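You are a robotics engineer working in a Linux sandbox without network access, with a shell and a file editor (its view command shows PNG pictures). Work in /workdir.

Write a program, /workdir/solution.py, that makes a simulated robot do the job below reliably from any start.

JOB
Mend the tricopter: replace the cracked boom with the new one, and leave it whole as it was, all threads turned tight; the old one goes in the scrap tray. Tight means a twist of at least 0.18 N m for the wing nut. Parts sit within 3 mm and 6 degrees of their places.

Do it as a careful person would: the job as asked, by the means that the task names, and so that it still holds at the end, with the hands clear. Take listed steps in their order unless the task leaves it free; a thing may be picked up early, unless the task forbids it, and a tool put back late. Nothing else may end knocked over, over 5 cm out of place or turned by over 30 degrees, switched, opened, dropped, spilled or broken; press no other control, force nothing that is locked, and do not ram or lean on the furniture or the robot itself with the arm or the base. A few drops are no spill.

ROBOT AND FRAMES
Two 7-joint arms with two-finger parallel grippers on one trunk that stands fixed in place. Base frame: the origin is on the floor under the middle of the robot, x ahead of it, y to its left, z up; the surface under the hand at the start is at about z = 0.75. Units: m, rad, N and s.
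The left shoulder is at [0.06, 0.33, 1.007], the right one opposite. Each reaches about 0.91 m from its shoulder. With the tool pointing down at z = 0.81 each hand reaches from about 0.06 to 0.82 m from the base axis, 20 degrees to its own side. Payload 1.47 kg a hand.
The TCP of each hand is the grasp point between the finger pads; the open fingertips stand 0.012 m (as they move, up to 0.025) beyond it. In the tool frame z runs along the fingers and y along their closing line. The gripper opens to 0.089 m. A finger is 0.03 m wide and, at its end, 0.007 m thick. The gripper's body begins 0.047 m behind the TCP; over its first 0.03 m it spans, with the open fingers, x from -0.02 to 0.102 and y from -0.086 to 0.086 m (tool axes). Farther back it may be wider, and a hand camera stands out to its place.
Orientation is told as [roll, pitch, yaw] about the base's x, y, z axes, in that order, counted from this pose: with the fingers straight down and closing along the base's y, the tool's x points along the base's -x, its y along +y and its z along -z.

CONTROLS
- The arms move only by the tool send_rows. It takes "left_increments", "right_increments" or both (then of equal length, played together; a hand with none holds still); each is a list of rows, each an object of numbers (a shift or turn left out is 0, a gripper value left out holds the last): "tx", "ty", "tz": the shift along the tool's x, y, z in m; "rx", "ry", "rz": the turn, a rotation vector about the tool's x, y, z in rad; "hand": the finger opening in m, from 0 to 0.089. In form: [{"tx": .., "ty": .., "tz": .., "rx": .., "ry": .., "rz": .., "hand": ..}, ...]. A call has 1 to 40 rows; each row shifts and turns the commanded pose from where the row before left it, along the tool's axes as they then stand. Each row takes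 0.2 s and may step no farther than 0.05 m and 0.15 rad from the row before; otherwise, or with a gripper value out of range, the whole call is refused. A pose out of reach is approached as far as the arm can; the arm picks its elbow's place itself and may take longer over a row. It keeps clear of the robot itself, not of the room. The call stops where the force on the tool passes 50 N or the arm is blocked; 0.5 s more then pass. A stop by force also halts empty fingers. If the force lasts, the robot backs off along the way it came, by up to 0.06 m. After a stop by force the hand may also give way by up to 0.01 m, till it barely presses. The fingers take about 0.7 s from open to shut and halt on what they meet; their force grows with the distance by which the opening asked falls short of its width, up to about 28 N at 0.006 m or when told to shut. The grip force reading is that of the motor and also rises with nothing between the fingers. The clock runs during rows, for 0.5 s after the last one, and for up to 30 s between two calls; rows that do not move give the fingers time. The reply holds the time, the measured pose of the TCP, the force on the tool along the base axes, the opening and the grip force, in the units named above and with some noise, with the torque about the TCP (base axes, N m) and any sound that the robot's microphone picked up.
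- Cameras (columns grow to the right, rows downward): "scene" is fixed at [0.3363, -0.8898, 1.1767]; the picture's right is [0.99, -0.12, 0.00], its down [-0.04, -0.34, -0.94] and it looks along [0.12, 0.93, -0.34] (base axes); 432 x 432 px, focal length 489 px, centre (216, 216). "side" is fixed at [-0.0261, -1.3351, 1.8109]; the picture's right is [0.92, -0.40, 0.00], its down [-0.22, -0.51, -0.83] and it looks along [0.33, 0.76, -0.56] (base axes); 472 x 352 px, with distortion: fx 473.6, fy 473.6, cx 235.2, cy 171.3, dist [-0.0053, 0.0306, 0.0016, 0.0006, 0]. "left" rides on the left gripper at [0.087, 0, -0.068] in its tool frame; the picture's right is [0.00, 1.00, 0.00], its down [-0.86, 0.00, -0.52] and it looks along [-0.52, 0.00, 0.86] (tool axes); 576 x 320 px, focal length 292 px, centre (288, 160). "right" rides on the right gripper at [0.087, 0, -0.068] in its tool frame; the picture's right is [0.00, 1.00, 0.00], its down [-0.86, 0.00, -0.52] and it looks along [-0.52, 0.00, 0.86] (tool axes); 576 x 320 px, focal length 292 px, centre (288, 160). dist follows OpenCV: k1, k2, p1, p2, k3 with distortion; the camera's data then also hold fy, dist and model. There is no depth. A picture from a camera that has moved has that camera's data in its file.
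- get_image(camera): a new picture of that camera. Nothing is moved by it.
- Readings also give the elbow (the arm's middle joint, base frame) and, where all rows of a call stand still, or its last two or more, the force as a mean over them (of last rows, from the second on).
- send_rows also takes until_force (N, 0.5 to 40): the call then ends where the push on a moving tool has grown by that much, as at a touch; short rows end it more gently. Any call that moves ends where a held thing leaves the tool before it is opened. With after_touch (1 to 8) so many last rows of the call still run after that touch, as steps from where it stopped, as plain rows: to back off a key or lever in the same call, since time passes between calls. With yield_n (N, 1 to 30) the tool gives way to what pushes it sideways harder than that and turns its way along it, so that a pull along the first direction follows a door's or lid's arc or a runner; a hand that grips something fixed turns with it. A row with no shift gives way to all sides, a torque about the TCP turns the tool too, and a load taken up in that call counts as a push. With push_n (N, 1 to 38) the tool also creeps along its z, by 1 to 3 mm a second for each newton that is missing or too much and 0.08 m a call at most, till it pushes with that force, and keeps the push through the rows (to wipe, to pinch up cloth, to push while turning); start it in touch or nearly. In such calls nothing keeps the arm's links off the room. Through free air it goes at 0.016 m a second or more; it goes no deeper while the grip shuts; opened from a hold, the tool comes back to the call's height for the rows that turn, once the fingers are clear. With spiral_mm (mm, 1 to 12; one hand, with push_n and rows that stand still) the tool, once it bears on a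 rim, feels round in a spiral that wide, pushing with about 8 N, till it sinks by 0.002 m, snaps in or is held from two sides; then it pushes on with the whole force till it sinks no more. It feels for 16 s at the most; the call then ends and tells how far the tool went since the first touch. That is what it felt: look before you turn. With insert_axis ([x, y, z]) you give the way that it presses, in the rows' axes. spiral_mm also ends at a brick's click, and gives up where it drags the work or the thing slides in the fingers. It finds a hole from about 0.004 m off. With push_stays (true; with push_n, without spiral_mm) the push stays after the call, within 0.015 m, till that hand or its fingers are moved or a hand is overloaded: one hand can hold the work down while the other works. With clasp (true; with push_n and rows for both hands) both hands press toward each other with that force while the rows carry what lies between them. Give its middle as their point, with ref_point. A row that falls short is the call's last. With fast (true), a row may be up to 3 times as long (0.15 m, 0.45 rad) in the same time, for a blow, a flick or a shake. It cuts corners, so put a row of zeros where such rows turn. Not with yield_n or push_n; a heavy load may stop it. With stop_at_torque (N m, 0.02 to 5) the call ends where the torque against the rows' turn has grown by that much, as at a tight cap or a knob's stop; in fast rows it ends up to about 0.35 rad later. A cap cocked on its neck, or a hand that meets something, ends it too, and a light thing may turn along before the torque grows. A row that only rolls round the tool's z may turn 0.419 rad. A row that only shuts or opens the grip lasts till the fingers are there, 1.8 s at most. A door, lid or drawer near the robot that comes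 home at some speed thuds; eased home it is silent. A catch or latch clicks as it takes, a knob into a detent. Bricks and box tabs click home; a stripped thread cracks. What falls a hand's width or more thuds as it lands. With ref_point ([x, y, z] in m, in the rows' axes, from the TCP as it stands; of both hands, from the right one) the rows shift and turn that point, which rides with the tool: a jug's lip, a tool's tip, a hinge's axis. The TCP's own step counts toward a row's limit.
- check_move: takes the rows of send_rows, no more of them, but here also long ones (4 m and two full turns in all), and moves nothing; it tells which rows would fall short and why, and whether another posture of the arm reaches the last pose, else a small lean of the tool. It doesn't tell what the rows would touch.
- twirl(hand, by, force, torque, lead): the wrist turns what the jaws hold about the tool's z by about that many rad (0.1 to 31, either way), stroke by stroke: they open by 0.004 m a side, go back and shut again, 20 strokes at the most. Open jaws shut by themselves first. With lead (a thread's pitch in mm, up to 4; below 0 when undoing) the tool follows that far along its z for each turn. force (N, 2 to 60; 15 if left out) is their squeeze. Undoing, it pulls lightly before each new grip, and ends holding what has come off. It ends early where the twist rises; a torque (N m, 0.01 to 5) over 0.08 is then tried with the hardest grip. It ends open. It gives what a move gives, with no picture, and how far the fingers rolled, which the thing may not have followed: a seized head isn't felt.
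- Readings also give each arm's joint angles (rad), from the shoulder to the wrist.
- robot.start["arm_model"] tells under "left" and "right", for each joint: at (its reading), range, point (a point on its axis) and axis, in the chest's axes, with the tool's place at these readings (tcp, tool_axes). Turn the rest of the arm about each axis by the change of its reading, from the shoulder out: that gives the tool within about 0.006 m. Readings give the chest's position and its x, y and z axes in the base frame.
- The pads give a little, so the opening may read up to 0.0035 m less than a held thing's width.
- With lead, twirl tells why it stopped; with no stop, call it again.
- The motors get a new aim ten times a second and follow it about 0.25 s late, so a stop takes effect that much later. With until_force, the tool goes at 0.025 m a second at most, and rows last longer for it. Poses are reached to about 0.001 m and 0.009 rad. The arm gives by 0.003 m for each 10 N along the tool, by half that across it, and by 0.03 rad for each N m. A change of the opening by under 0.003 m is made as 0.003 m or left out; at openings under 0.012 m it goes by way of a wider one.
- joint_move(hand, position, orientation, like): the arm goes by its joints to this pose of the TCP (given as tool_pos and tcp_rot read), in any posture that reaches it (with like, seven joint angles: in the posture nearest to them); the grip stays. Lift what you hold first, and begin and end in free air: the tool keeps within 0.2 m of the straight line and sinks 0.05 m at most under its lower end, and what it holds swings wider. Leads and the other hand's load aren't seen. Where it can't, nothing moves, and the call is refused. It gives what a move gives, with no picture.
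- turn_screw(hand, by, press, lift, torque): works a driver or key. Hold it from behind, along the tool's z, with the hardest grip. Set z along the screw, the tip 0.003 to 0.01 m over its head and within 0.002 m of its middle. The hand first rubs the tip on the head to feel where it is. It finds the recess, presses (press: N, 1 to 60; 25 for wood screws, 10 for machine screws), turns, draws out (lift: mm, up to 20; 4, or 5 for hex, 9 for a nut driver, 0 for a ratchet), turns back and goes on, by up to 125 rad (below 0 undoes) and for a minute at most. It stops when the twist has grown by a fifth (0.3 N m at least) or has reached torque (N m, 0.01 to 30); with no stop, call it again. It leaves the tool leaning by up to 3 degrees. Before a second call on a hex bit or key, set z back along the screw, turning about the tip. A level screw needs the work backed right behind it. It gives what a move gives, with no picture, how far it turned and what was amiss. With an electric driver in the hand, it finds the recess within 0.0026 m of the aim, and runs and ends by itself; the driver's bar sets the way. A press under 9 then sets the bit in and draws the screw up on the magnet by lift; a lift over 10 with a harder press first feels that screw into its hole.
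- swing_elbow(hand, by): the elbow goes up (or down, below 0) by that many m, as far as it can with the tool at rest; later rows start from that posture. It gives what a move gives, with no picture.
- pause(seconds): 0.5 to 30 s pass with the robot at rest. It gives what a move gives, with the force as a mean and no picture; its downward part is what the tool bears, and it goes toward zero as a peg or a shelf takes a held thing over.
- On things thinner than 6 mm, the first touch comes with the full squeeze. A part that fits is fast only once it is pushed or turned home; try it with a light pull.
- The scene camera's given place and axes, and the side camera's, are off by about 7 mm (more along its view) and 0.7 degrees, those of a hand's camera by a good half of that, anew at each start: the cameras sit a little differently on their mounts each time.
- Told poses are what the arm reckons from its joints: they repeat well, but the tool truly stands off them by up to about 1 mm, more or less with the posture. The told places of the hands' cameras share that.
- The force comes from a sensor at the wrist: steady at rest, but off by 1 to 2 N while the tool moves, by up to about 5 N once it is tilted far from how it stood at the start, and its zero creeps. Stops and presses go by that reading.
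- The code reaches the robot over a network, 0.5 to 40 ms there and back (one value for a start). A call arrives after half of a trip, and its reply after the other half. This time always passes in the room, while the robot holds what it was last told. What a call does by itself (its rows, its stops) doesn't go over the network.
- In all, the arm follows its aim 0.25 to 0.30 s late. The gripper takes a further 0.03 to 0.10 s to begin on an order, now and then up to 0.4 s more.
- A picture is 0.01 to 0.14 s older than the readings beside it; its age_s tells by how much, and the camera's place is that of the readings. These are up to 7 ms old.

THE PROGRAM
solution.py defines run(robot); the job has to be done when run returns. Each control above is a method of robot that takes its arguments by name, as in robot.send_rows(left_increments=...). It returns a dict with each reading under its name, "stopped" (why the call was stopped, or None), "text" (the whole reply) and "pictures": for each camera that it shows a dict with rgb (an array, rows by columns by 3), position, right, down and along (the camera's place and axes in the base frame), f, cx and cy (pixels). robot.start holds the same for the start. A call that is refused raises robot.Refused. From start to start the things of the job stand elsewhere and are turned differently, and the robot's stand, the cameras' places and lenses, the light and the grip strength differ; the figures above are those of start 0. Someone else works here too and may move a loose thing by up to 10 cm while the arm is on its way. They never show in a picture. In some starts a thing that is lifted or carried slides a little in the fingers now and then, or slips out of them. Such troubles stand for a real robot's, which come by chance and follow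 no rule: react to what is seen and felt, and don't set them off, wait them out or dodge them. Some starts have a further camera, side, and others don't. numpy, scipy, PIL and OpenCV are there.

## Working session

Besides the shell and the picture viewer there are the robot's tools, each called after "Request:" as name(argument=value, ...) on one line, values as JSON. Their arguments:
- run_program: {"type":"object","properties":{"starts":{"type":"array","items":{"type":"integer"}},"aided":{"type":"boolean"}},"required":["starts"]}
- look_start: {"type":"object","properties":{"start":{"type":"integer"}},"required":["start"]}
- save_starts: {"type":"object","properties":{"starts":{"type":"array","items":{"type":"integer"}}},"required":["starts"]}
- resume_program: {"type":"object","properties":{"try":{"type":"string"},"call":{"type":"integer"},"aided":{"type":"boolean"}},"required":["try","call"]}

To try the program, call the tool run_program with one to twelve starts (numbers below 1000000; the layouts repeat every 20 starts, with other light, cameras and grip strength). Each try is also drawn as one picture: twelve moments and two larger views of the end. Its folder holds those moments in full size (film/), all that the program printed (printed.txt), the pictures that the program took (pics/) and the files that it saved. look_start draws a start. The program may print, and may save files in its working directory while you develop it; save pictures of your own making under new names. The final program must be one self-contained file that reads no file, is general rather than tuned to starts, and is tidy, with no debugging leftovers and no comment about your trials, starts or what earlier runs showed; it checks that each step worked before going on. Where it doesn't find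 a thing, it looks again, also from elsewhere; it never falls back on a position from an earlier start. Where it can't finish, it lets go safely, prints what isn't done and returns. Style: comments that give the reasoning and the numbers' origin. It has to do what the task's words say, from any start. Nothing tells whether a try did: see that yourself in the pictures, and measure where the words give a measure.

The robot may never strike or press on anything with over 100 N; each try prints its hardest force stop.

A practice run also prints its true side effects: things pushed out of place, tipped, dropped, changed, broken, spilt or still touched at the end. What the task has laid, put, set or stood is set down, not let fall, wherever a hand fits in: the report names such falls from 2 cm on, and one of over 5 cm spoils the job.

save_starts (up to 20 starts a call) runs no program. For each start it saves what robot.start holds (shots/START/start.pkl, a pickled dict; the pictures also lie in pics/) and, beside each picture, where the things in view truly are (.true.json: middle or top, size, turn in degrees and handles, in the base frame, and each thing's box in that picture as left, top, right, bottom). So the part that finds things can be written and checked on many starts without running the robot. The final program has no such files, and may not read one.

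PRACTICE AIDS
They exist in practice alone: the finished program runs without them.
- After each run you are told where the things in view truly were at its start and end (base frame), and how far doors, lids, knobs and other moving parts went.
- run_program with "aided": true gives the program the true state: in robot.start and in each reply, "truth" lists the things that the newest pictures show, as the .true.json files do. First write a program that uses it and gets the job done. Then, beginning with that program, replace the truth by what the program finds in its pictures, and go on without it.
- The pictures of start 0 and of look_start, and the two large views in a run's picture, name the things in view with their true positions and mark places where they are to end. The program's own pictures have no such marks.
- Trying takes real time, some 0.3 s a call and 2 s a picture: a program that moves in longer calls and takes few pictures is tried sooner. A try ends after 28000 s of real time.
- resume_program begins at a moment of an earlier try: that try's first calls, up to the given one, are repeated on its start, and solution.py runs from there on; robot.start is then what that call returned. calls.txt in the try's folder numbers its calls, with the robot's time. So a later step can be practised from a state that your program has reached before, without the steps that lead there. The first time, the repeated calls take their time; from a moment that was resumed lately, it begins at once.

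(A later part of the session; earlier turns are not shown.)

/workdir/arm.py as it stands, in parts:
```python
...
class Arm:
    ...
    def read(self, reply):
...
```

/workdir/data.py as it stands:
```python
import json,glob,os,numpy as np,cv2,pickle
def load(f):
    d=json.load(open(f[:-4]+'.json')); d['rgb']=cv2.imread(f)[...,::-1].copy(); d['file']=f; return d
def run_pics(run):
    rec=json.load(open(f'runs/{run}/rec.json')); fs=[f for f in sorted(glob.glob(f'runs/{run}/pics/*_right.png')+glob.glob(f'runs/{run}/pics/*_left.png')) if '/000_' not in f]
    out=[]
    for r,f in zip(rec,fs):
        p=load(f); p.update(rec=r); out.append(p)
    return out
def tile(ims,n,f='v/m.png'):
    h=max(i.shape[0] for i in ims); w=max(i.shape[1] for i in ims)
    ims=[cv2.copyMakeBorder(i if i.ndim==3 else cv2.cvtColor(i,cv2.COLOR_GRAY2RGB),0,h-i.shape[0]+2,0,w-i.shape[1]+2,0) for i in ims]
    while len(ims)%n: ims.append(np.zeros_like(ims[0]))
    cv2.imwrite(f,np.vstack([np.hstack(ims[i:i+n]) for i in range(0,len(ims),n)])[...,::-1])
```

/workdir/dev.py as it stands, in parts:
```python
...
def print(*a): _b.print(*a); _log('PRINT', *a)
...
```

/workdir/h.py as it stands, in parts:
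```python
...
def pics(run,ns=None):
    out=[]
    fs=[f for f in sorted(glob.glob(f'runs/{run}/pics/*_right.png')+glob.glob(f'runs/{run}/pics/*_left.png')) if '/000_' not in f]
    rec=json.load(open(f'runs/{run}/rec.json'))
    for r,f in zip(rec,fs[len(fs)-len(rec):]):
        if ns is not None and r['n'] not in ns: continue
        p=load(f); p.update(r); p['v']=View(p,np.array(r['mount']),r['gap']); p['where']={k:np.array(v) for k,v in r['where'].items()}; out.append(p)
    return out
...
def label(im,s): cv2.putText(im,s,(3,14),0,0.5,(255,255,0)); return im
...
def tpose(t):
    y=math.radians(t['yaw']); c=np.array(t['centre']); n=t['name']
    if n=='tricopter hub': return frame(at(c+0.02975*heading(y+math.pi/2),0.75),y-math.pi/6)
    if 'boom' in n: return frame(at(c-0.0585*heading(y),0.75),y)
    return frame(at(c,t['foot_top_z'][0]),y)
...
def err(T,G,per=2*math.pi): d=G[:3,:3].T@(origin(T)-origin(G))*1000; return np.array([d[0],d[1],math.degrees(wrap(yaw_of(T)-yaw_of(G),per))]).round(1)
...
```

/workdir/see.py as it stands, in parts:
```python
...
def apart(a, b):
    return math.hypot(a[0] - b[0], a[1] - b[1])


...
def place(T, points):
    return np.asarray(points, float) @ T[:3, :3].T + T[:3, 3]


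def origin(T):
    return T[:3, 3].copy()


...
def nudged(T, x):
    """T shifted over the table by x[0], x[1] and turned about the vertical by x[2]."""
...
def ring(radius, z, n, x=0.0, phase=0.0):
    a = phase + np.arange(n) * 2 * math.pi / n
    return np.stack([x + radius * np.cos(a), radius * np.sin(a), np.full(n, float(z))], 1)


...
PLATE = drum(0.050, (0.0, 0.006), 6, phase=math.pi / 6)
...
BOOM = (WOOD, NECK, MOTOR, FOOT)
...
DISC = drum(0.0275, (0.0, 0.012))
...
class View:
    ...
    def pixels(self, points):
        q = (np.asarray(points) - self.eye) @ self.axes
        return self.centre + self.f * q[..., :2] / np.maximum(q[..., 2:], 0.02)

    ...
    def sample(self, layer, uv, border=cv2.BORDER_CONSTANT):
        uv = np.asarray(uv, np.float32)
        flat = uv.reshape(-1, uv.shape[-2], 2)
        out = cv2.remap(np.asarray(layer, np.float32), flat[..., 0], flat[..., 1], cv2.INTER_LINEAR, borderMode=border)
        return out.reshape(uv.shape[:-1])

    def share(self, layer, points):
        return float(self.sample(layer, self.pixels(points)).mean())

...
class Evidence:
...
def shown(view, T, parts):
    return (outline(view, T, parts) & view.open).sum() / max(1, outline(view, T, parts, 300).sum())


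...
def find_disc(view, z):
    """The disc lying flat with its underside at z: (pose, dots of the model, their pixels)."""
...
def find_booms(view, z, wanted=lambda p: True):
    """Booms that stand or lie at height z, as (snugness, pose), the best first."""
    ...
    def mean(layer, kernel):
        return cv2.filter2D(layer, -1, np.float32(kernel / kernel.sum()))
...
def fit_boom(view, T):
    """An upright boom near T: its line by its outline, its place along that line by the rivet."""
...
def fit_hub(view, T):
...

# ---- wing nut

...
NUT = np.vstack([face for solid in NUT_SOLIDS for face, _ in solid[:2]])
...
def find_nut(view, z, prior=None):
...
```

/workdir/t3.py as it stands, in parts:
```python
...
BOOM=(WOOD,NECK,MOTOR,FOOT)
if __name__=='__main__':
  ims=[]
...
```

Request:
save_starts(starts=[120,121,122,123,124,125,126,127,128,129,130,131,132,133,134,135,136,137,138,139])

```text
shots/120: start.pkl, pics/000_scene.true.json, pics/000_right.true.json, pics/000_left.true.json, pics/000_side.true.json
shots/121: start.pkl, pics/000_scene.true.json, pics/000_right.true.json, pics/000_left.true.json, pics/000_side.true.json
shots/122: start.pkl, pics/000_scene.true.json, pics/000_right.true.json, pics/000_left.true.json, pics/000_side.true.json
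shots/123: start.pkl, pics/000_scene.true.json, pics/000_right.true.json, pics/000_left.true.json, pics/000_side.true.json
shots/124: start.pkl, pics/000_scene.true.json, pics/000_right.true.json, pics/000_left.true.json, pics/000_side.true.json
shots/125: start.pkl, pics/000_scene.true.json, pics/000_right.true.json, pics/000_left.true.json, pics/000_side.true.json
shots/126: start.pkl, pics/000_scene.true.json, pics/000_right.true.json, pics/000_left.true.json, pics/000_side.true.json
shots/127: start.pkl, pics/000_scene.true.json, pics/000_right.true.json, pics/000_left.true.json, pics/000_side.true.json
shots/128: start.pkl, pics/000_scene.true.json, pics/000_right.true.json, pics/000_left.true.json, pics/000_side.true.json
shots/129: start.pkl, pics/000_scene.true.json, pics/000_right.true.json, pics/000_left.true.json, pics/000_side.true.json
shots/130: start.pkl, pics/000_scene.true.json, pics/000_right.true.json, pics/000_left.true.json, pics/000_side.true.json
shots/131: start.pkl, pics/000_scene.true.json, pics/000_right.true.json, pics/000_left.true.json, pics/000_side.true.json
shots/132: start.pkl, pics/000_scene.true.json, pics/000_right.true.json, pics/000_left.true.json, pics/000_side.true.json
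shots/133: start.pkl, pics/000_scene.true.json, pics/000_right.true.json, pics/000_left.true.json, pics/000_side.true.json
shots/134: start.pkl, pics/000_scene.true.json, pics/000_right.true.json, pics/000_left.true.json, pics/000_side.true.json
shots/135: start.pkl, pics/000_scene.true.json, pics/000_right.true.json, pics/000_left.true.json, pics/000_side.true.json
shots/136: start.pkl, pics/000_scene.true.json, pics/000_right.true.json, pics/000_left.true.json, pics/000_side.true.json
shots/137: start.pkl, pics/000_scene.true.json, pics/000_right.true.json, pics/000_left.true.json, pics/000_side.true.json
shots/138: start.pkl, pics/000_scene.true.json, pics/000_right.true.json, pics/000_left.true.json, pics/000_side.true.json
shots/139: start.pkl, pics/000_scene.true.json, pics/000_right.true.json, pics/000_left.true.json, pics/000_side.true.json
```

Request:
save_starts(starts=[140,141,142,143,144,145,146,147,148,149,150,151,152,153,154,155,156,157,158,159])

```text
shots/140: start.pkl, pics/000_scene.true.json, pics/000_right.true.json, pics/000_left.true.json, pics/000_side.true.json
shots/141: start.pkl, pics/000_scene.true.json, pics/000_right.true.json, pics/000_left.true.json, pics/000_side.true.json
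shots/142: start.pkl, pics/000_scene.true.json, pics/000_right.true.json, pics/000_left.true.json, pics/000_side.true.json
shots/143: start.pkl, pics/000_scene.true.json, pics/000_right.true.json, pics/000_left.true.json, pics/000_side.true.json
shots/144: start.pkl, pics/000_scene.true.json, pics/000_right.true.json, pics/000_left.true.json, pics/000_side.true.json
shots/145: start.pkl, pics/000_scene.true.json, pics/000_right.true.json, pics/000_left.true.json, pics/000_side.true.json
shots/146: start.pkl, pics/000_scene.true.json, pics/000_right.true.json, pics/000_left.true.json, pics/000_side.true.json
shots/147: start.pkl, pics/000_scene.true.json, pics/000_right.true.json, pics/000_left.true.json, pics/000_side.true.json
shots/148: start.pkl, pics/000_scene.true.json, pics/000_right.true.json, pics/000_left.true.json, pics/000_side.true.json
shots/149: start.pkl, pics/000_scene.true.json, pics/000_right.true.json, pics/000_left.true.json, pics/000_side.true.json
shots/150: start.pkl, pics/000_scene.true.json, pics/000_right.true.json, pics/000_left.true.json, pics/000_side.true.json
shots/151: start.pkl, pics/000_scene.true.json, pics/000_right.true.json, pics/000_left.true.json, pics/000_side.true.json
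shots/152: start.pkl, pics/000_scene.true.json, pics/000_right.true.json, pics/000_left.true.json, pics/000_side.true.json
shots/153: start.pkl, pics/000_scene.true.json, pics/000_right.true.json, pics/000_left.true.json, pics/000_side.true.json
shots/154: start.pkl, pics/000_scene.true.json, pics/000_right.true.json, pics/000_left.true.json, pics/000_side.true.json
shots/155: start.pkl, pics/000_scene.true.json, pics/000_right.true.json, pics/000_left.true.json, pics/000_side.true.json
shots/156: start.pkl, pics/000_scene.true.json, pics/000_right.true.json, pics/000_left.true.json, pics/000_side.true.json
shots/157: start.pkl, pics/000_scene.true.json, pics/000_right.true.json, pics/000_left.true.json, pics/000_side.true.json
shots/158: start.pkl, pics/000_scene.true.json, pics/000_right.true.json, pics/000_left.true.json, pics/000_side.true.json
shots/159: start.pkl, pics/000_scene.true.json, pics/000_right.true.json, pics/000_left.true.json, pics/000_side.true.json
```

Request:
save_starts(starts=[160,161,162,163,164,165,166,167,168,169,170,171,172,173,174,175,176,177,178,179])

```text
shots/160: start.pkl, pics/000_scene.true.json, pics/000_right.true.json, pics/000_left.true.json, pics/000_side.true.json
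shots/161: start.pkl, pics/000_scene.true.json, pics/000_right.true.json, pics/000_left.true.json, pics/000_side.true.json
shots/162: start.pkl, pics/000_scene.true.json, pics/000_right.true.json, pics/000_left.true.json, pics/000_side.true.json
shots/163: start.pkl, pics/000_scene.true.json, pics/000_right.true.json, pics/000_left.true.json, pics/000_side.true.json
shots/164: start.pkl, pics/000_scene.true.json, pics/000_right.true.json, pics/000_left.true.json, pics/000_side.true.json
shots/165: start.pkl, pics/000_scene.true.json, pics/000_right.true.json, pics/000_left.true.json, pics/000_side.true.json
shots/166: start.pkl, pics/000_scene.true.json, pics/000_right.true.json, pics/000_left.true.json, pics/000_side.true.json
shots/167: start.pkl, pics/000_scene.true.json, pics/000_right.true.json, pics/000_left.true.json, pics/000_side.true.json
shots/168: start.pkl, pics/000_scene.true.json, pics/000_right.true.json, pics/000_left.true.json, pics/000_side.true.json
shots/169: start.pkl, pics/000_scene.true.json, pics/000_right.true.json, pics/000_left.true.json, pics/000_side.true.json
shots/170: start.pkl, pics/000_scene.true.json, pics/000_right.true.json, pics/000_left.true.json, pics/000_side.true.json
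shots/171: start.pkl, pics/000_scene.true.json, pics/000_right.true.json, pics/000_left.true.json, pics/000_side.true.json
shots/172: start.pkl, pics/000_scene.true.json, pics/000_right.true.json, pics/000_left.true.json, pics/000_side.true.json
shots/173: start.pkl, pics/000_scene.true.json, pics/000_right.true.json, pics/000_left.true.json, pics/000_side.true.json
shots/174: start.pkl, pics/000_scene.true.json, pics/000_right.true.json, pics/000_left.true.json, pics/000_side.true.json
shots/175: start.pkl, pics/000_scene.true.json, pics/000_right.true.json, pics/000_left.true.json, pics/000_side.true.json
shots/176: start.pkl, pics/000_scene.true.json, pics/000_right.true.json, pics/000_left.true.json, pics/000_side.true.json
shots/177: start.pkl, pics/000_scene.true.json, pics/000_right.true.json, pics/000_left.true.json, pics/000_side.true.json
shots/178: start.pkl, pics/000_scene.true.json, pics/000_right.true.json, pics/000_left.true.json, pics/000_side.true.json
shots/179: start.pkl, pics/000_scene.true.json, pics/000_right.true.json, pics/000_left.true.json, pics/000_side.true.json
```

```bash
cd /workdir && cat > x1.py <<'E'
exec(open('h.py').read())
def cloth(rgb):
    rgb=np.float32(rgb); r,g,b=rgb.transpose(2,0,1); m=(g>r)&(g>1.05*b)&(g>50)
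    return np.median(rgb[m],0), np.percentile(g[m],99), (rgb.max(2)>=254).mean()
R=[]
for i in list(range(20))+list(range(100,180)):
    S=pickle.load(open(f'shots/{i}/start.pkl','rb'))
    for side in ('right','left'):
        c,top,cl=cloth(S['pictures'][side]['rgb']); R.append((c[1],c[0]/c[1],c[2]/c[1],top,cl,i,side,S['pictures'][side]['rgb']))
R.sort(key=lambda r:r[0])
A=np.array([r[:5] for r in R]); print(np.percentile(A,[0,5,25,50,75,95,100],axis=0).round(2))
print([(r[5],r[6][0],int(r[0])) for r in R[:6]],[(r[5],r[6][0],int(r[0])) for r in R[-24:]])
tile([label(cv2.resize(r[7],None,fx=0.55,fy=0.55,interpolation=cv2.INTER_AREA),f'{r[5]} {r[6]}') for r in R[:5]+R[-15:]],5)
for run in ('022_start24','022_start27','022_start20','022_start21'):
    print(run,[int(cloth(p['rgb'])[0][1]) for p in pics(run)][:50])
E
python3 x1.py
```

```text
[[110.     0.76   0.72 140.     0.  ]
 [125.95   0.81   0.76 157.     0.  ]
 [140.     0.85   0.78 172.     0.  ]
 [151.     0.88   0.8  186.     0.  ]
 [161.     0.9    0.82 198.     0.01]
 [183.     0.92   0.86 224.     0.02]
 [198.     0.97   0.9  255.     0.18]]
[(18, 'l', 110), (122, 'l', 115), (157, 'l', 117), (140, 'l', 119), (130, 'l', 121), (146, 'l', 121)] [(166, 'r', 171), (17, 'r', 173), (102, 'r', 173), (160, 'r', 173), (103, 'l', 175), (106, 'r', 176), (111, 'r', 176), (123, 'r', 176), (110, 'r', 177), (121, 'r', 177), (0, 'r', 178), (108, 'r', 178), (11, 'r', 179), (138, 'l', 183), (169, 'r', 183), (11, 'l', 185), (138, 'r', 185), (133, 'l', 187), (151, 'r', 187), (133, 'r', 189), (144, 'r', 189), (15, 'r', 191), (151, 'l', 196), (124, 'r', 198)]
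022_start24 [195, 173, 193, 192, 178, 174, 188, 173, 221, 189, 168, 194, 174, 154, 205, 197, 179, 201, 164, 170, 177, 166, 173, 190, 156, 161, 167, 180, 173]
022_start27 [238, 239, 246, 238, 250, 237, 242, 196, 209, 192, 212, 178, 185, 172, 208, 185, 202, 201, 190, 211, 198, 188, 188, 165, 211, 226, 239, 237, 245, 232, 253, 228, 221, 245, 210, 207, 235, 175, 200, 221, 249, 222, 240, 230, 240, 237, 236, 247, 249, 198]
022_start20 [142, 147, 145, 130, 127, 134, 149, 162, 144, 167, 171, 174, 140, 130, 127, 126, 131, 134, 154, 134, 143, 127, 127, 167, 154, 162, 148, 156, 159, 150, 143, 144, 137, 120, 129, 140, 165, 139, 169, 147, 151, 131, 155, 159, 155, 151, 156, 130, 159, 129]
022_start21 [153, 148, 152, 141, 137, 144, 148, 156, 149, 141, 142, 147, 145, 133, 144, 134, 173, 148, 150, 132, 136, 134, 152, 134, 168, 149, 159, 156, 141, 154, 175, 147, 141, 154, 149, 149, 144, 133, 150, 146, 142]
```

View /workdir/v/m.png

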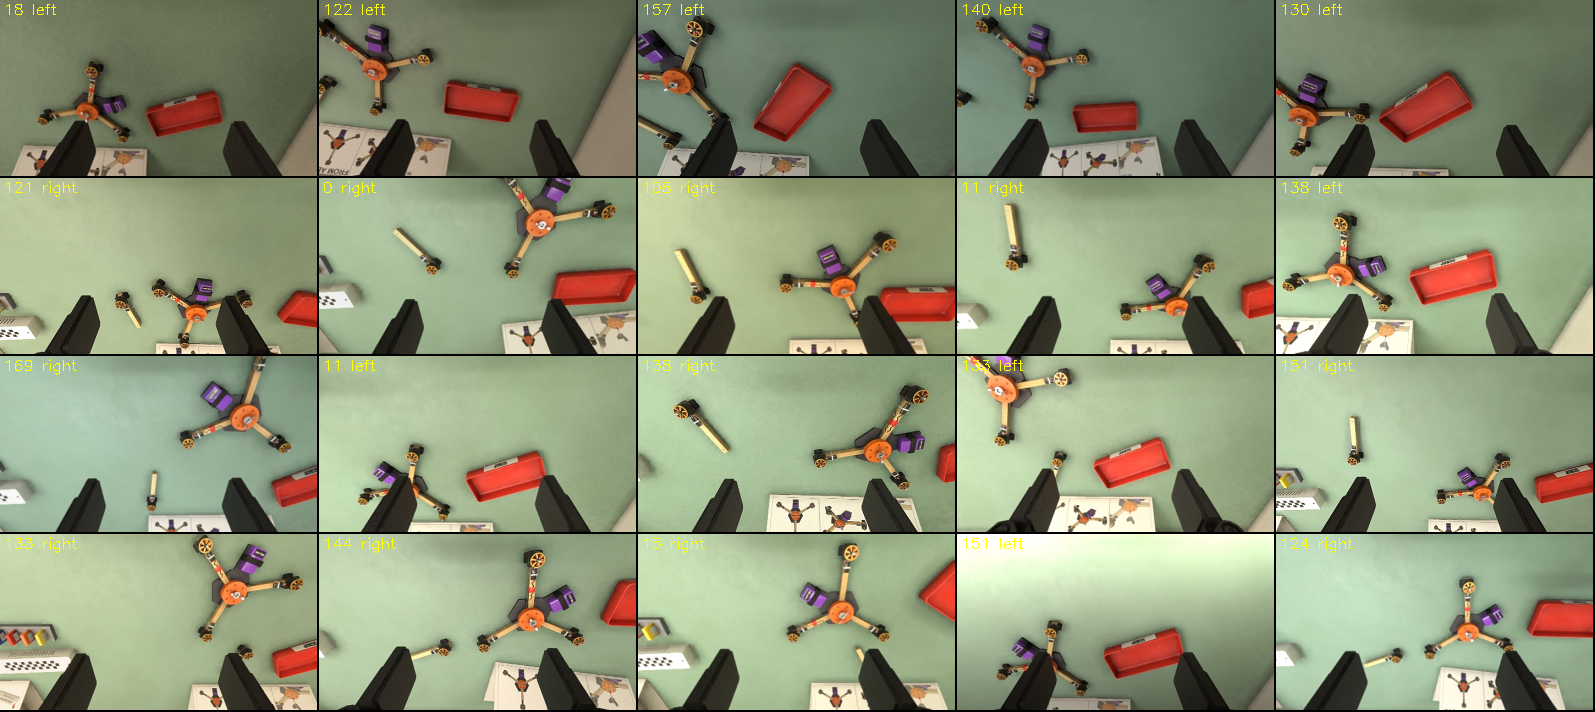

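```bash
cd /workdir && python3 - <<'E'
exec(open('h.py').read())
ims=[]
ps=pics('022_start27')
for p in [ps[0],ps[2],ps[4],ps[6],ps[30]]: ims.append(label(p['rgb'].copy(),'27 '+str(p['n'])))
for n in ('right','left'): ims.append(load(f'runs/022_start27/pics/000_{n}.png')['rgb'])
ims.append(load('shots/151/pics/000_left.png')['rgb'])
ims.append(load('runs/022_start24/pics/000_right.png')['rgb'])
tile(ims,3)
E
```

```text
(no output)
```

View /workdir/v/m.png

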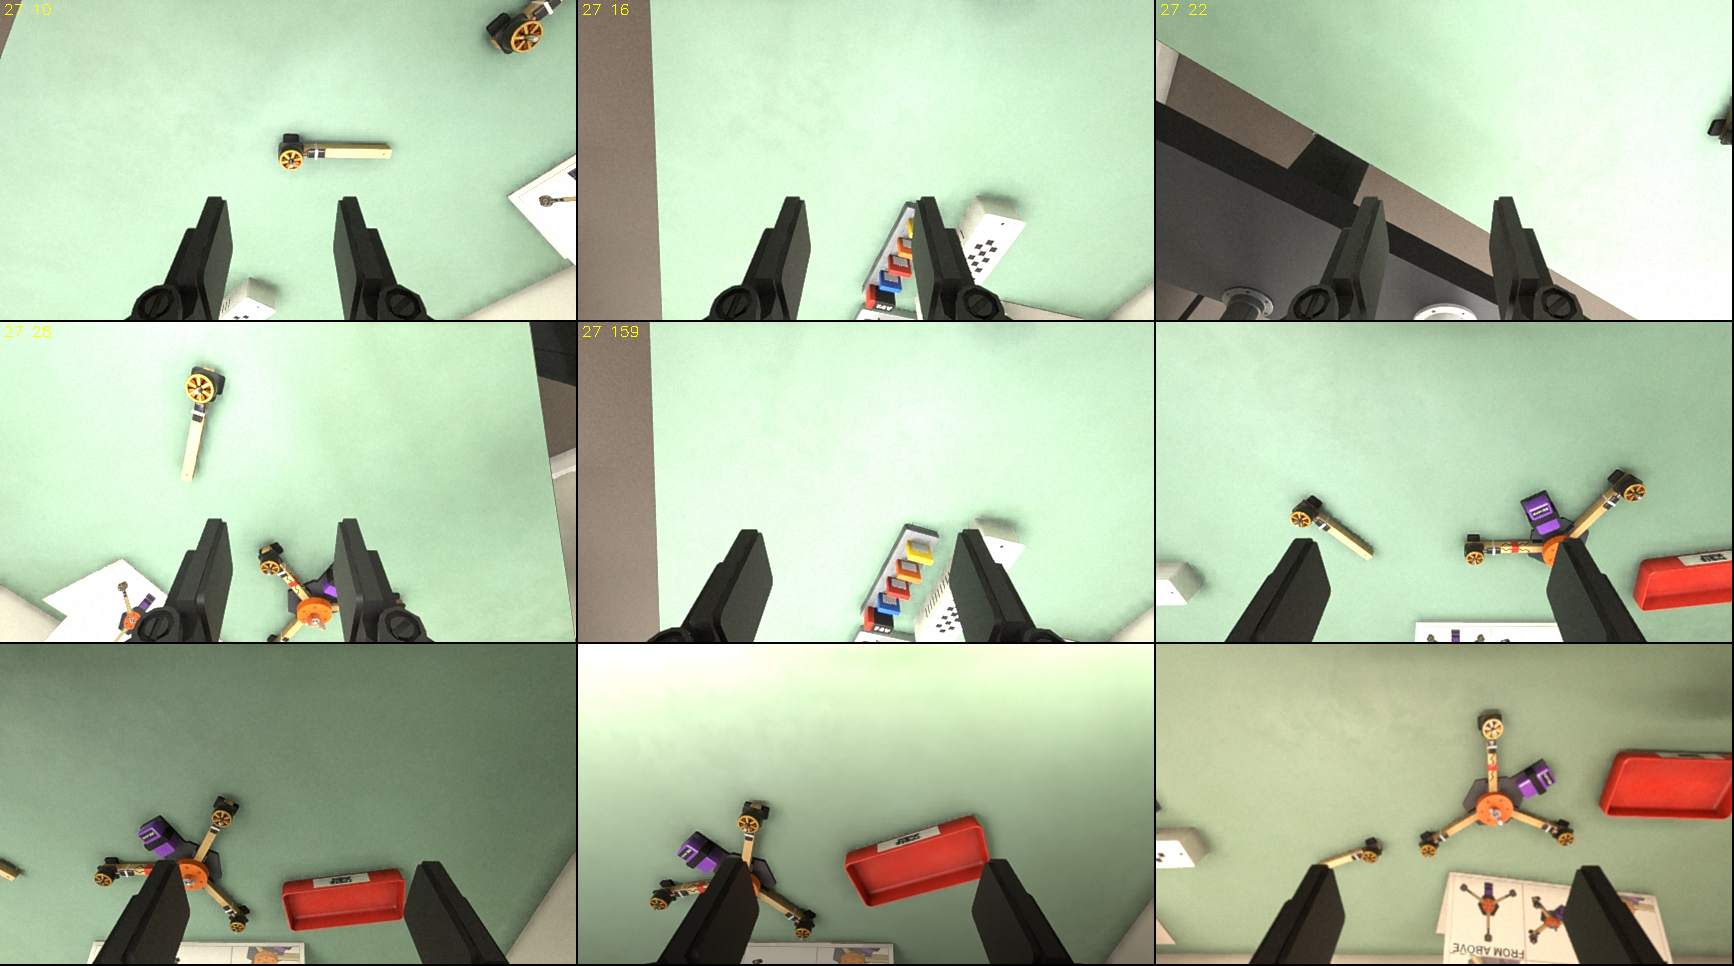

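```bash
cd /workdir && cat >> h.py <<'E'
def allpics(pat='02[1-9]_*'):
    for d in sorted(glob.glob('runs/'+pat)):
        if os.path.exists(d+'/rec.json'):
            for p in pics(d[5:]): p['run']=d[5:]; yield p
E
cat > x2.py <<'E'
exec(open('h.py').read())
W=[];O=[]
for p in allpics('022_*'):
    v=p['v']; rgb=np.float32(p['rgb']); r,g,b=rgb.transpose(2,0,1); m=(g>r)&(g>1.05*b)&(g>50)
    if (m&(g<248)).sum()<3000: continue
    cl=np.median(rgb[m&(g<248)],0); chroma=cl/cl[1]
    lum=r/chroma[0]
    sm=lambda a: cv2.resize(cv2.GaussianBlur(cv2.resize(np.float32(a),None,fx=0.125,fy=0.125,interpolation=cv2.INTER_AREA),(0,0),5),a.shape[::-1])
    loc=(sm(lum*m)+1e-3*cl[1])/(sm(m)+1e-3)
    for t in p['truth']:
        if t['tilt']>3: continue
        T=tpose(t)
        if t['name']=='boom' and t['foot_top_z'][0]<0.752: pts=place(T,np.linspace((0.02,0,0.018),(0.065,0,0.018),9)); L=W
        elif t['name']=='clamp disc': pts=place(T,ring(0.0235,0.012,6,phase=math.pi/6)); L=O
        else: continue
        uv=v.pixels(pts)
        if v.share(v.open,pts)<1 or np.linalg.norm(v.eye-pts[0])>0.3: continue
        c=np.array([np.median(v.sample(x,uv)) for x in (r,g,b,loc)])
        L.append([*c,*(c[:3]/(c[3]*chroma*(1.2,1,1.09))),int(p['run'][9:])])
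for n,L in (('wood',np.array(W)),('disc',np.array(O))):
    for lo,hi in ((0,200),(200,235),(235,250),(250,256)):
        A=L[(L[:,0]>=lo)&(L[:,0]<hi)]
        if len(A): 
            f=lambda x: np.percentile(x,[1,10,50,90,99]).round(2)
            print(n,lo,len(A),'r',f(A[:,4]),'g',f(A[:,5]),'b/g',f(A[:,6]/A[:,5]),'r/g',f(A[:,4]/A[:,5]))
L=np.array(W); print(L[L[:,0]>=250][np.argsort(-L[L[:,0]>=250][:,1])][:12].round(2))
L=np.array(O); print(L[L[:,0]>=250][np.argsort(-L[L[:,0]>=250][:,1])][:8].round(2))
E
python3 x2.py
```

```text
Traceback (most recent call last):
  File "/workdir/x2.py", line 11, in <module>
    if t['tilt']>3: continue
       ~^^^^^^^^
KeyError: 'tilt'
```

```bash
cd /workdir && sed -i "s/if t\['tilt'\]>3: continue/if t.get('tilt',9)>3: continue/" x2.py && python3 x2.py
```

```text
wood 0 140 r [0.95 1.31 1.5  1.6  1.66] g [0.91 1.1  1.25 1.35 1.4 ] b/g [0.67 0.68 0.71 0.74 0.8 ] r/g [1.04 1.17 1.2  1.23 1.25]
wood 200 133 r [1.2  1.34 1.49 1.63 1.7 ] g [0.67 1.16 1.26 1.4  1.49] b/g [0.68 0.7  0.72 0.77 0.8 ] r/g [1.1  1.14 1.18 1.2  1.77]
wood 235 53 r [1.21 1.35 1.44 1.58 1.84] g [1.05 1.17 1.24 1.36 1.61] b/g [0.7  0.72 0.74 0.78 0.79] r/g [1.09 1.11 1.16 1.2  1.23]
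wood 250 82 r [1.19 1.25 1.37 1.55 1.62] g [1.12 1.2  1.27 1.36 1.42] b/g [0.7  0.72 0.75 0.8  0.85] r/g [0.95 1.   1.09 1.17 1.2 ]
disc 0 42 r [1.15 1.21 1.49 1.71 1.74] g [0.6  0.64 0.75 0.88 0.93] b/g [0.35 0.37 0.5  0.68 0.7 ] r/g [1.65 1.73 1.93 2.16 2.19]
disc 200 80 r [1.16 1.38 1.6  1.74 1.79] g [0.63 0.73 0.84 0.92 0.94] b/g [0.38 0.41 0.53 0.66 0.73] r/g [1.59 1.74 1.9  2.05 2.11]
disc 235 43 r [1.26 1.36 1.5  1.71 1.78] g [0.67 0.73 0.83 0.92 0.93] b/g [0.4  0.42 0.52 0.65 0.72] r/g [1.6  1.66 1.85 2.03 2.07]
disc 250 67 r [1.02 1.21 1.5  1.67 1.78] g [0.71 0.79 0.88 0.97 1.01] b/g [0.39 0.44 0.58 0.67 0.75] r/g [1.18 1.45 1.68 1.91 1.97]
[[253.69 252.69 179.52 195.54   1.22   1.29   1.05  28.  ]
 [253.53 251.46 177.11 190.29   1.25   1.32   1.07  28.  ]
 [253.85 249.19 165.71 187.91   1.32   1.33   0.98  27.  ]
 [255.   248.19 180.57 179.96   1.31   1.38   1.17  28.  ]
 [254.69 248.14 196.73 199.69   1.18   1.24   1.1   25.  ]
 [254.83 246.81 187.94 192.95   1.28   1.28   1.07  34.  ]
 [254.12 245.78 166.04 204.72   1.24   1.2    0.93  33.  ]
 [254.72 240.53 180.28 188.23   1.3    1.28   1.05  34.  ]
 [255.   239.41 172.95 198.78   1.19   1.2    0.97  25.  ]
 [254.86 239.08 167.37 182.18   1.28   1.31   1.04  25.  ]
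 [254.72 238.47 171.98 179.22   1.28   1.33   1.06  25.  ]
 [254.11 234.38 153.86 178.98   1.41   1.31   0.97  33.  ]]
[[254.18 211.84 126.67 247.49   0.99   0.86   0.56  27.  ]
 [254.75 206.44 112.81 242.91   1.04   0.85   0.52  27.  ]
 [254.83 205.46 127.06 234.47   1.04   0.88   0.58  27.  ]
 [254.15 188.59  97.78 222.51   1.12   0.85   0.49  27.  ]
 [254.12 186.15 110.52 210.65   1.17   0.88   0.58  27.  ]
 [254.58 184.46 100.25 226.95   1.11   0.81   0.49  27.  ]
 [253.49 174.03  89.83 208.89   1.2    0.83   0.48  27.  ]
 [254.46 166.15 113.76 191.22   1.29   0.87   0.65  27.  ]]
```

```bash
cd /workdir && cp see.py see_v1.py && cat > reg.py <<'E'
"""Regression over recorded pictures: python3 reg.py what [pattern]"""
import sys,multiprocessing as mp
exec(open('h.py').read())
if os.environ.get('OLD'): exec(open(os.environ['OLD']).read())
what=sys.argv[1]; pat=sys.argv[2] if len(sys.argv)>2 else '02[1-9]_*'
def jit(T,n,s=0.002,a=0.03):
    r=np.random.default_rng(n); return nudged(T,r.normal(size=3)*(s,s,a))
def one(run):
    out=[]
    for p in pics(run):
        v=p['v']; key=(run,p['n'])
        for t in p['truth']:
            if t.get('tilt',9)>3: continue
            T=tpose(t); d=np.linalg.norm(v.eye-origin(T)); n=t['name']
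            if what=='disc' and n=='clamp disc' and shown(v,T,[DISC])>0.9 and d<0.3 and T[2,3]<0.77:
                f=find_disc(v,T[2,3]); out.append((key,None if f is None else err(f[0],T,math.pi/3)))
            if what=='hub' and n=='tricopter hub' and shown(v,T,[PLATE])>0.7 and d<0.22:
                f=fit_hub(v,jit(T,p['n'],0.001,0.02)); out.append((key,None if f is None else err(f,T)))
            if what=='nut' and n=='wing nut' and T[2,3]<0.752 and shown(v,T,[NUT])>0.99 and d<0.3:
                for prior in (jit(T,p['n'],0.001),None):
                    f=find_nut(v,0.75,prior); out.append((key+(prior is None,round(d,2)),None if f is None else err(f,T,math.pi)))
            if what=='rivet' and 'boom' in n and t['foot_top_z'][0]<0.752 and d<0.2 and v.share(v.open,place(T,ring(0.008,0.018,8)))>0.99 and not any(x['name']=='clamp disc' and apart(x['centre'],origin(T))<0.04 for x in p['truth']) and ('fetch' in p['tag'] or 'rivet' in p['tag'] or 'park' in p['tag']):
                f=fit_boom(v,jit(T,p['n'])); out.append((key,None if f is None else err(f,T)))
            if what=='boom' and n=='boom' and t['foot_top_z'][0]<0.752 and shown(v,T,BOOM)>0.95 and d<0.5 and 'hub' in p['where'] and apart(origin(T),origin(p['where']['hub']))>0.05:
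                f=[x for x in find_booms(v,0.75,lambda q:apart(q,origin(T))<0.13) if x[0]>0.68]; out.append((key+(round(d,2),),None if not f else err(f[0][1],T)*(0.2,0.2,0.2)))
    return out
if __name__=='__main__':
    runs=[d[5:] for d in sorted(glob.glob('runs/'+pat)) if os.path.exists(d+'/rec.json')]
    with mp.Pool(2) as P: R=sum(P.map(one,runs),[])
    E=np.array([e for _,e in R if e is not None])
    print(what,len(R),'missed',len(R)-len(E),'rms',np.sqrt(np.median(E**2,0)).round(2),'p99',np.percentile(abs(E),99,axis=0).round(1))
    sh=lambda k:' '.join(map(str,k)).replace('_start',':')
    print('missed:',[sh(k) for k,e in R if e is None][:30]); print('bad:',[(sh(k),e.round(1).tolist()) for k,e in R if e is not None and (abs(e)>(2.2,2.2,4 if what!='nut' else 8)).any()][:12])
E
export OMP_NUM_THREADS=1; for w in disc hub nut rivet boom; do OLD=see_v1.py python3 reg.py $w; done
```

```text
disc 317 missed 12 rms [0.5 0.5 0.3] p99 [5.2 5.8 2.1]
missed: ['022:24 88', '022:25 23', '022:26 13', '022:26 14', '022:27 51', '022:27 138', '022:27 141', '022:27 144', '022:27 148', '022:27 187', '022:27 190', '022:27 194']
bad: [('021:10 11', [-2.6, -1.8, 0.8]), ('021:10 13', [-2.7, -2.0, 0.8]), ('021:2 11', [-2.6, -0.7, -0.6]), ('021:2 13', [-2.4, -0.4, -1.3]), ('021:2 16', [0.2, 2.9, 0.2]), ('021:2 19', [2.9, -0.3, 1.7]), ('021:2 22', [0.4, -3.4, 0.0]), ('021:2 25', [1.6, -3.1, -0.1]), ('021:2 29', [0.2, 4.7, -0.1]), ('021:2 31', [0.5, 4.2, 0.4]), ('021:2 34', [-5.1, 0.3, -0.3]), ('021:2 37', [-1.5, -5.8, 0.1])]
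hub 301 missed 28 rms [0.6 0.5 0.3] p99 [4.5 5.7 2. ]
missed: ['021:10 13', '021:2 13', '021:2 16', '021:2 19', '021:2 22', '022:20 12', '022:20 15', '022:23 15', '022:24 13', '022:29 16', '022:29 22', '022:32 12', '022:33 13', '022:33 18', '022:33 21', '022:33 24', '022:33 33', '022:33 36', '022:33 42', '022:33 224', '022:33 234', '022:33 261', '022:34 13', '022:34 16', '022:34 19', '022:34 22', '022:34 213', '022:34 260']
bad: [('021:10 16', [-2.5, 0.1, 0.8]), ('021:2 31', [-1.4, 3.8, 0.1]), ('021:2 34', [-4.3, -3.2, -0.3]), ('021:2 37', [2.4, -6.4, 0.0]), ('021:2 40', [6.2, -0.2, 0.0]), ('022:20 18', [4.9, 1.4, 0.4]), ('022:20 21', [3.2, -6.4, 0.3]), ('022:20 30', [-2.3, 3.3, 0.1]), ('022:20 33', [-4.1, -1.7, 0.3]), ('022:20 36', [0.8, -3.6, 0.2]), ('022:20 39', [3.1, 1.1, 0.1]), ('022:21 13', [-4.1, -3.2, 0.3])]
nut 104 missed 2 rms [0.5 0.5 0.4] p99 [4.4 2.8 3.2]
missed: ['022:23 109 False 0.27', '022:23 109 True 0.27']
bad: [('022:27 141 False 0.28', [-4.4, 2.8, 2.0]), ('022:27 141 True 0.28', [-4.4, 2.9, 3.1]), ('022:27 144 False 0.28', [-3.2, 2.4, 2.8]), ('022:27 144 True 0.28', [-3.1, 2.4, 2.6]), ('022:27 190 False 0.29', [-2.7, 2.3, 3.3]), ('022:27 190 True 0.29', [-2.8, 2.3, 2.6])]
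rivet 108 missed 1 rms [0.5 0.5 0.3] p99 [3.5 6.  1.8]
missed: ['022:28 159']
bad: [('022:21 130', [-2.3, -2.8, -0.6]), ('022:21 133', [-0.5, -2.6, -0.3]), ('022:23 129', [-0.9, 6.1, -0.1]), ('022:23 133', [-0.7, 6.1, -0.3]), ('022:28 133', [2.8, 3.0, -0.6]), ('022:28 137', [2.4, 2.8, -0.3]), ('022:34 128', [3.6, 4.2, -0.3]), ('022:34 131', [3.5, 3.9, -0.4])]
boom 26 missed 11 rms [0.12 0.18 0.08] p99 [0.7 0.8 0.5]
missed: ['022:24 29 0.46', '022:24 35 0.39', '022:24 65 0.39', '022:24 69 0.43', '022:24 88 0.31', '022:27 171 0.38', '022:27 177 0.47', '022:27 217 0.38', '022:27 223 0.47', '022:28 155 0.18', '022:28 164 0.18']
bad: []
```

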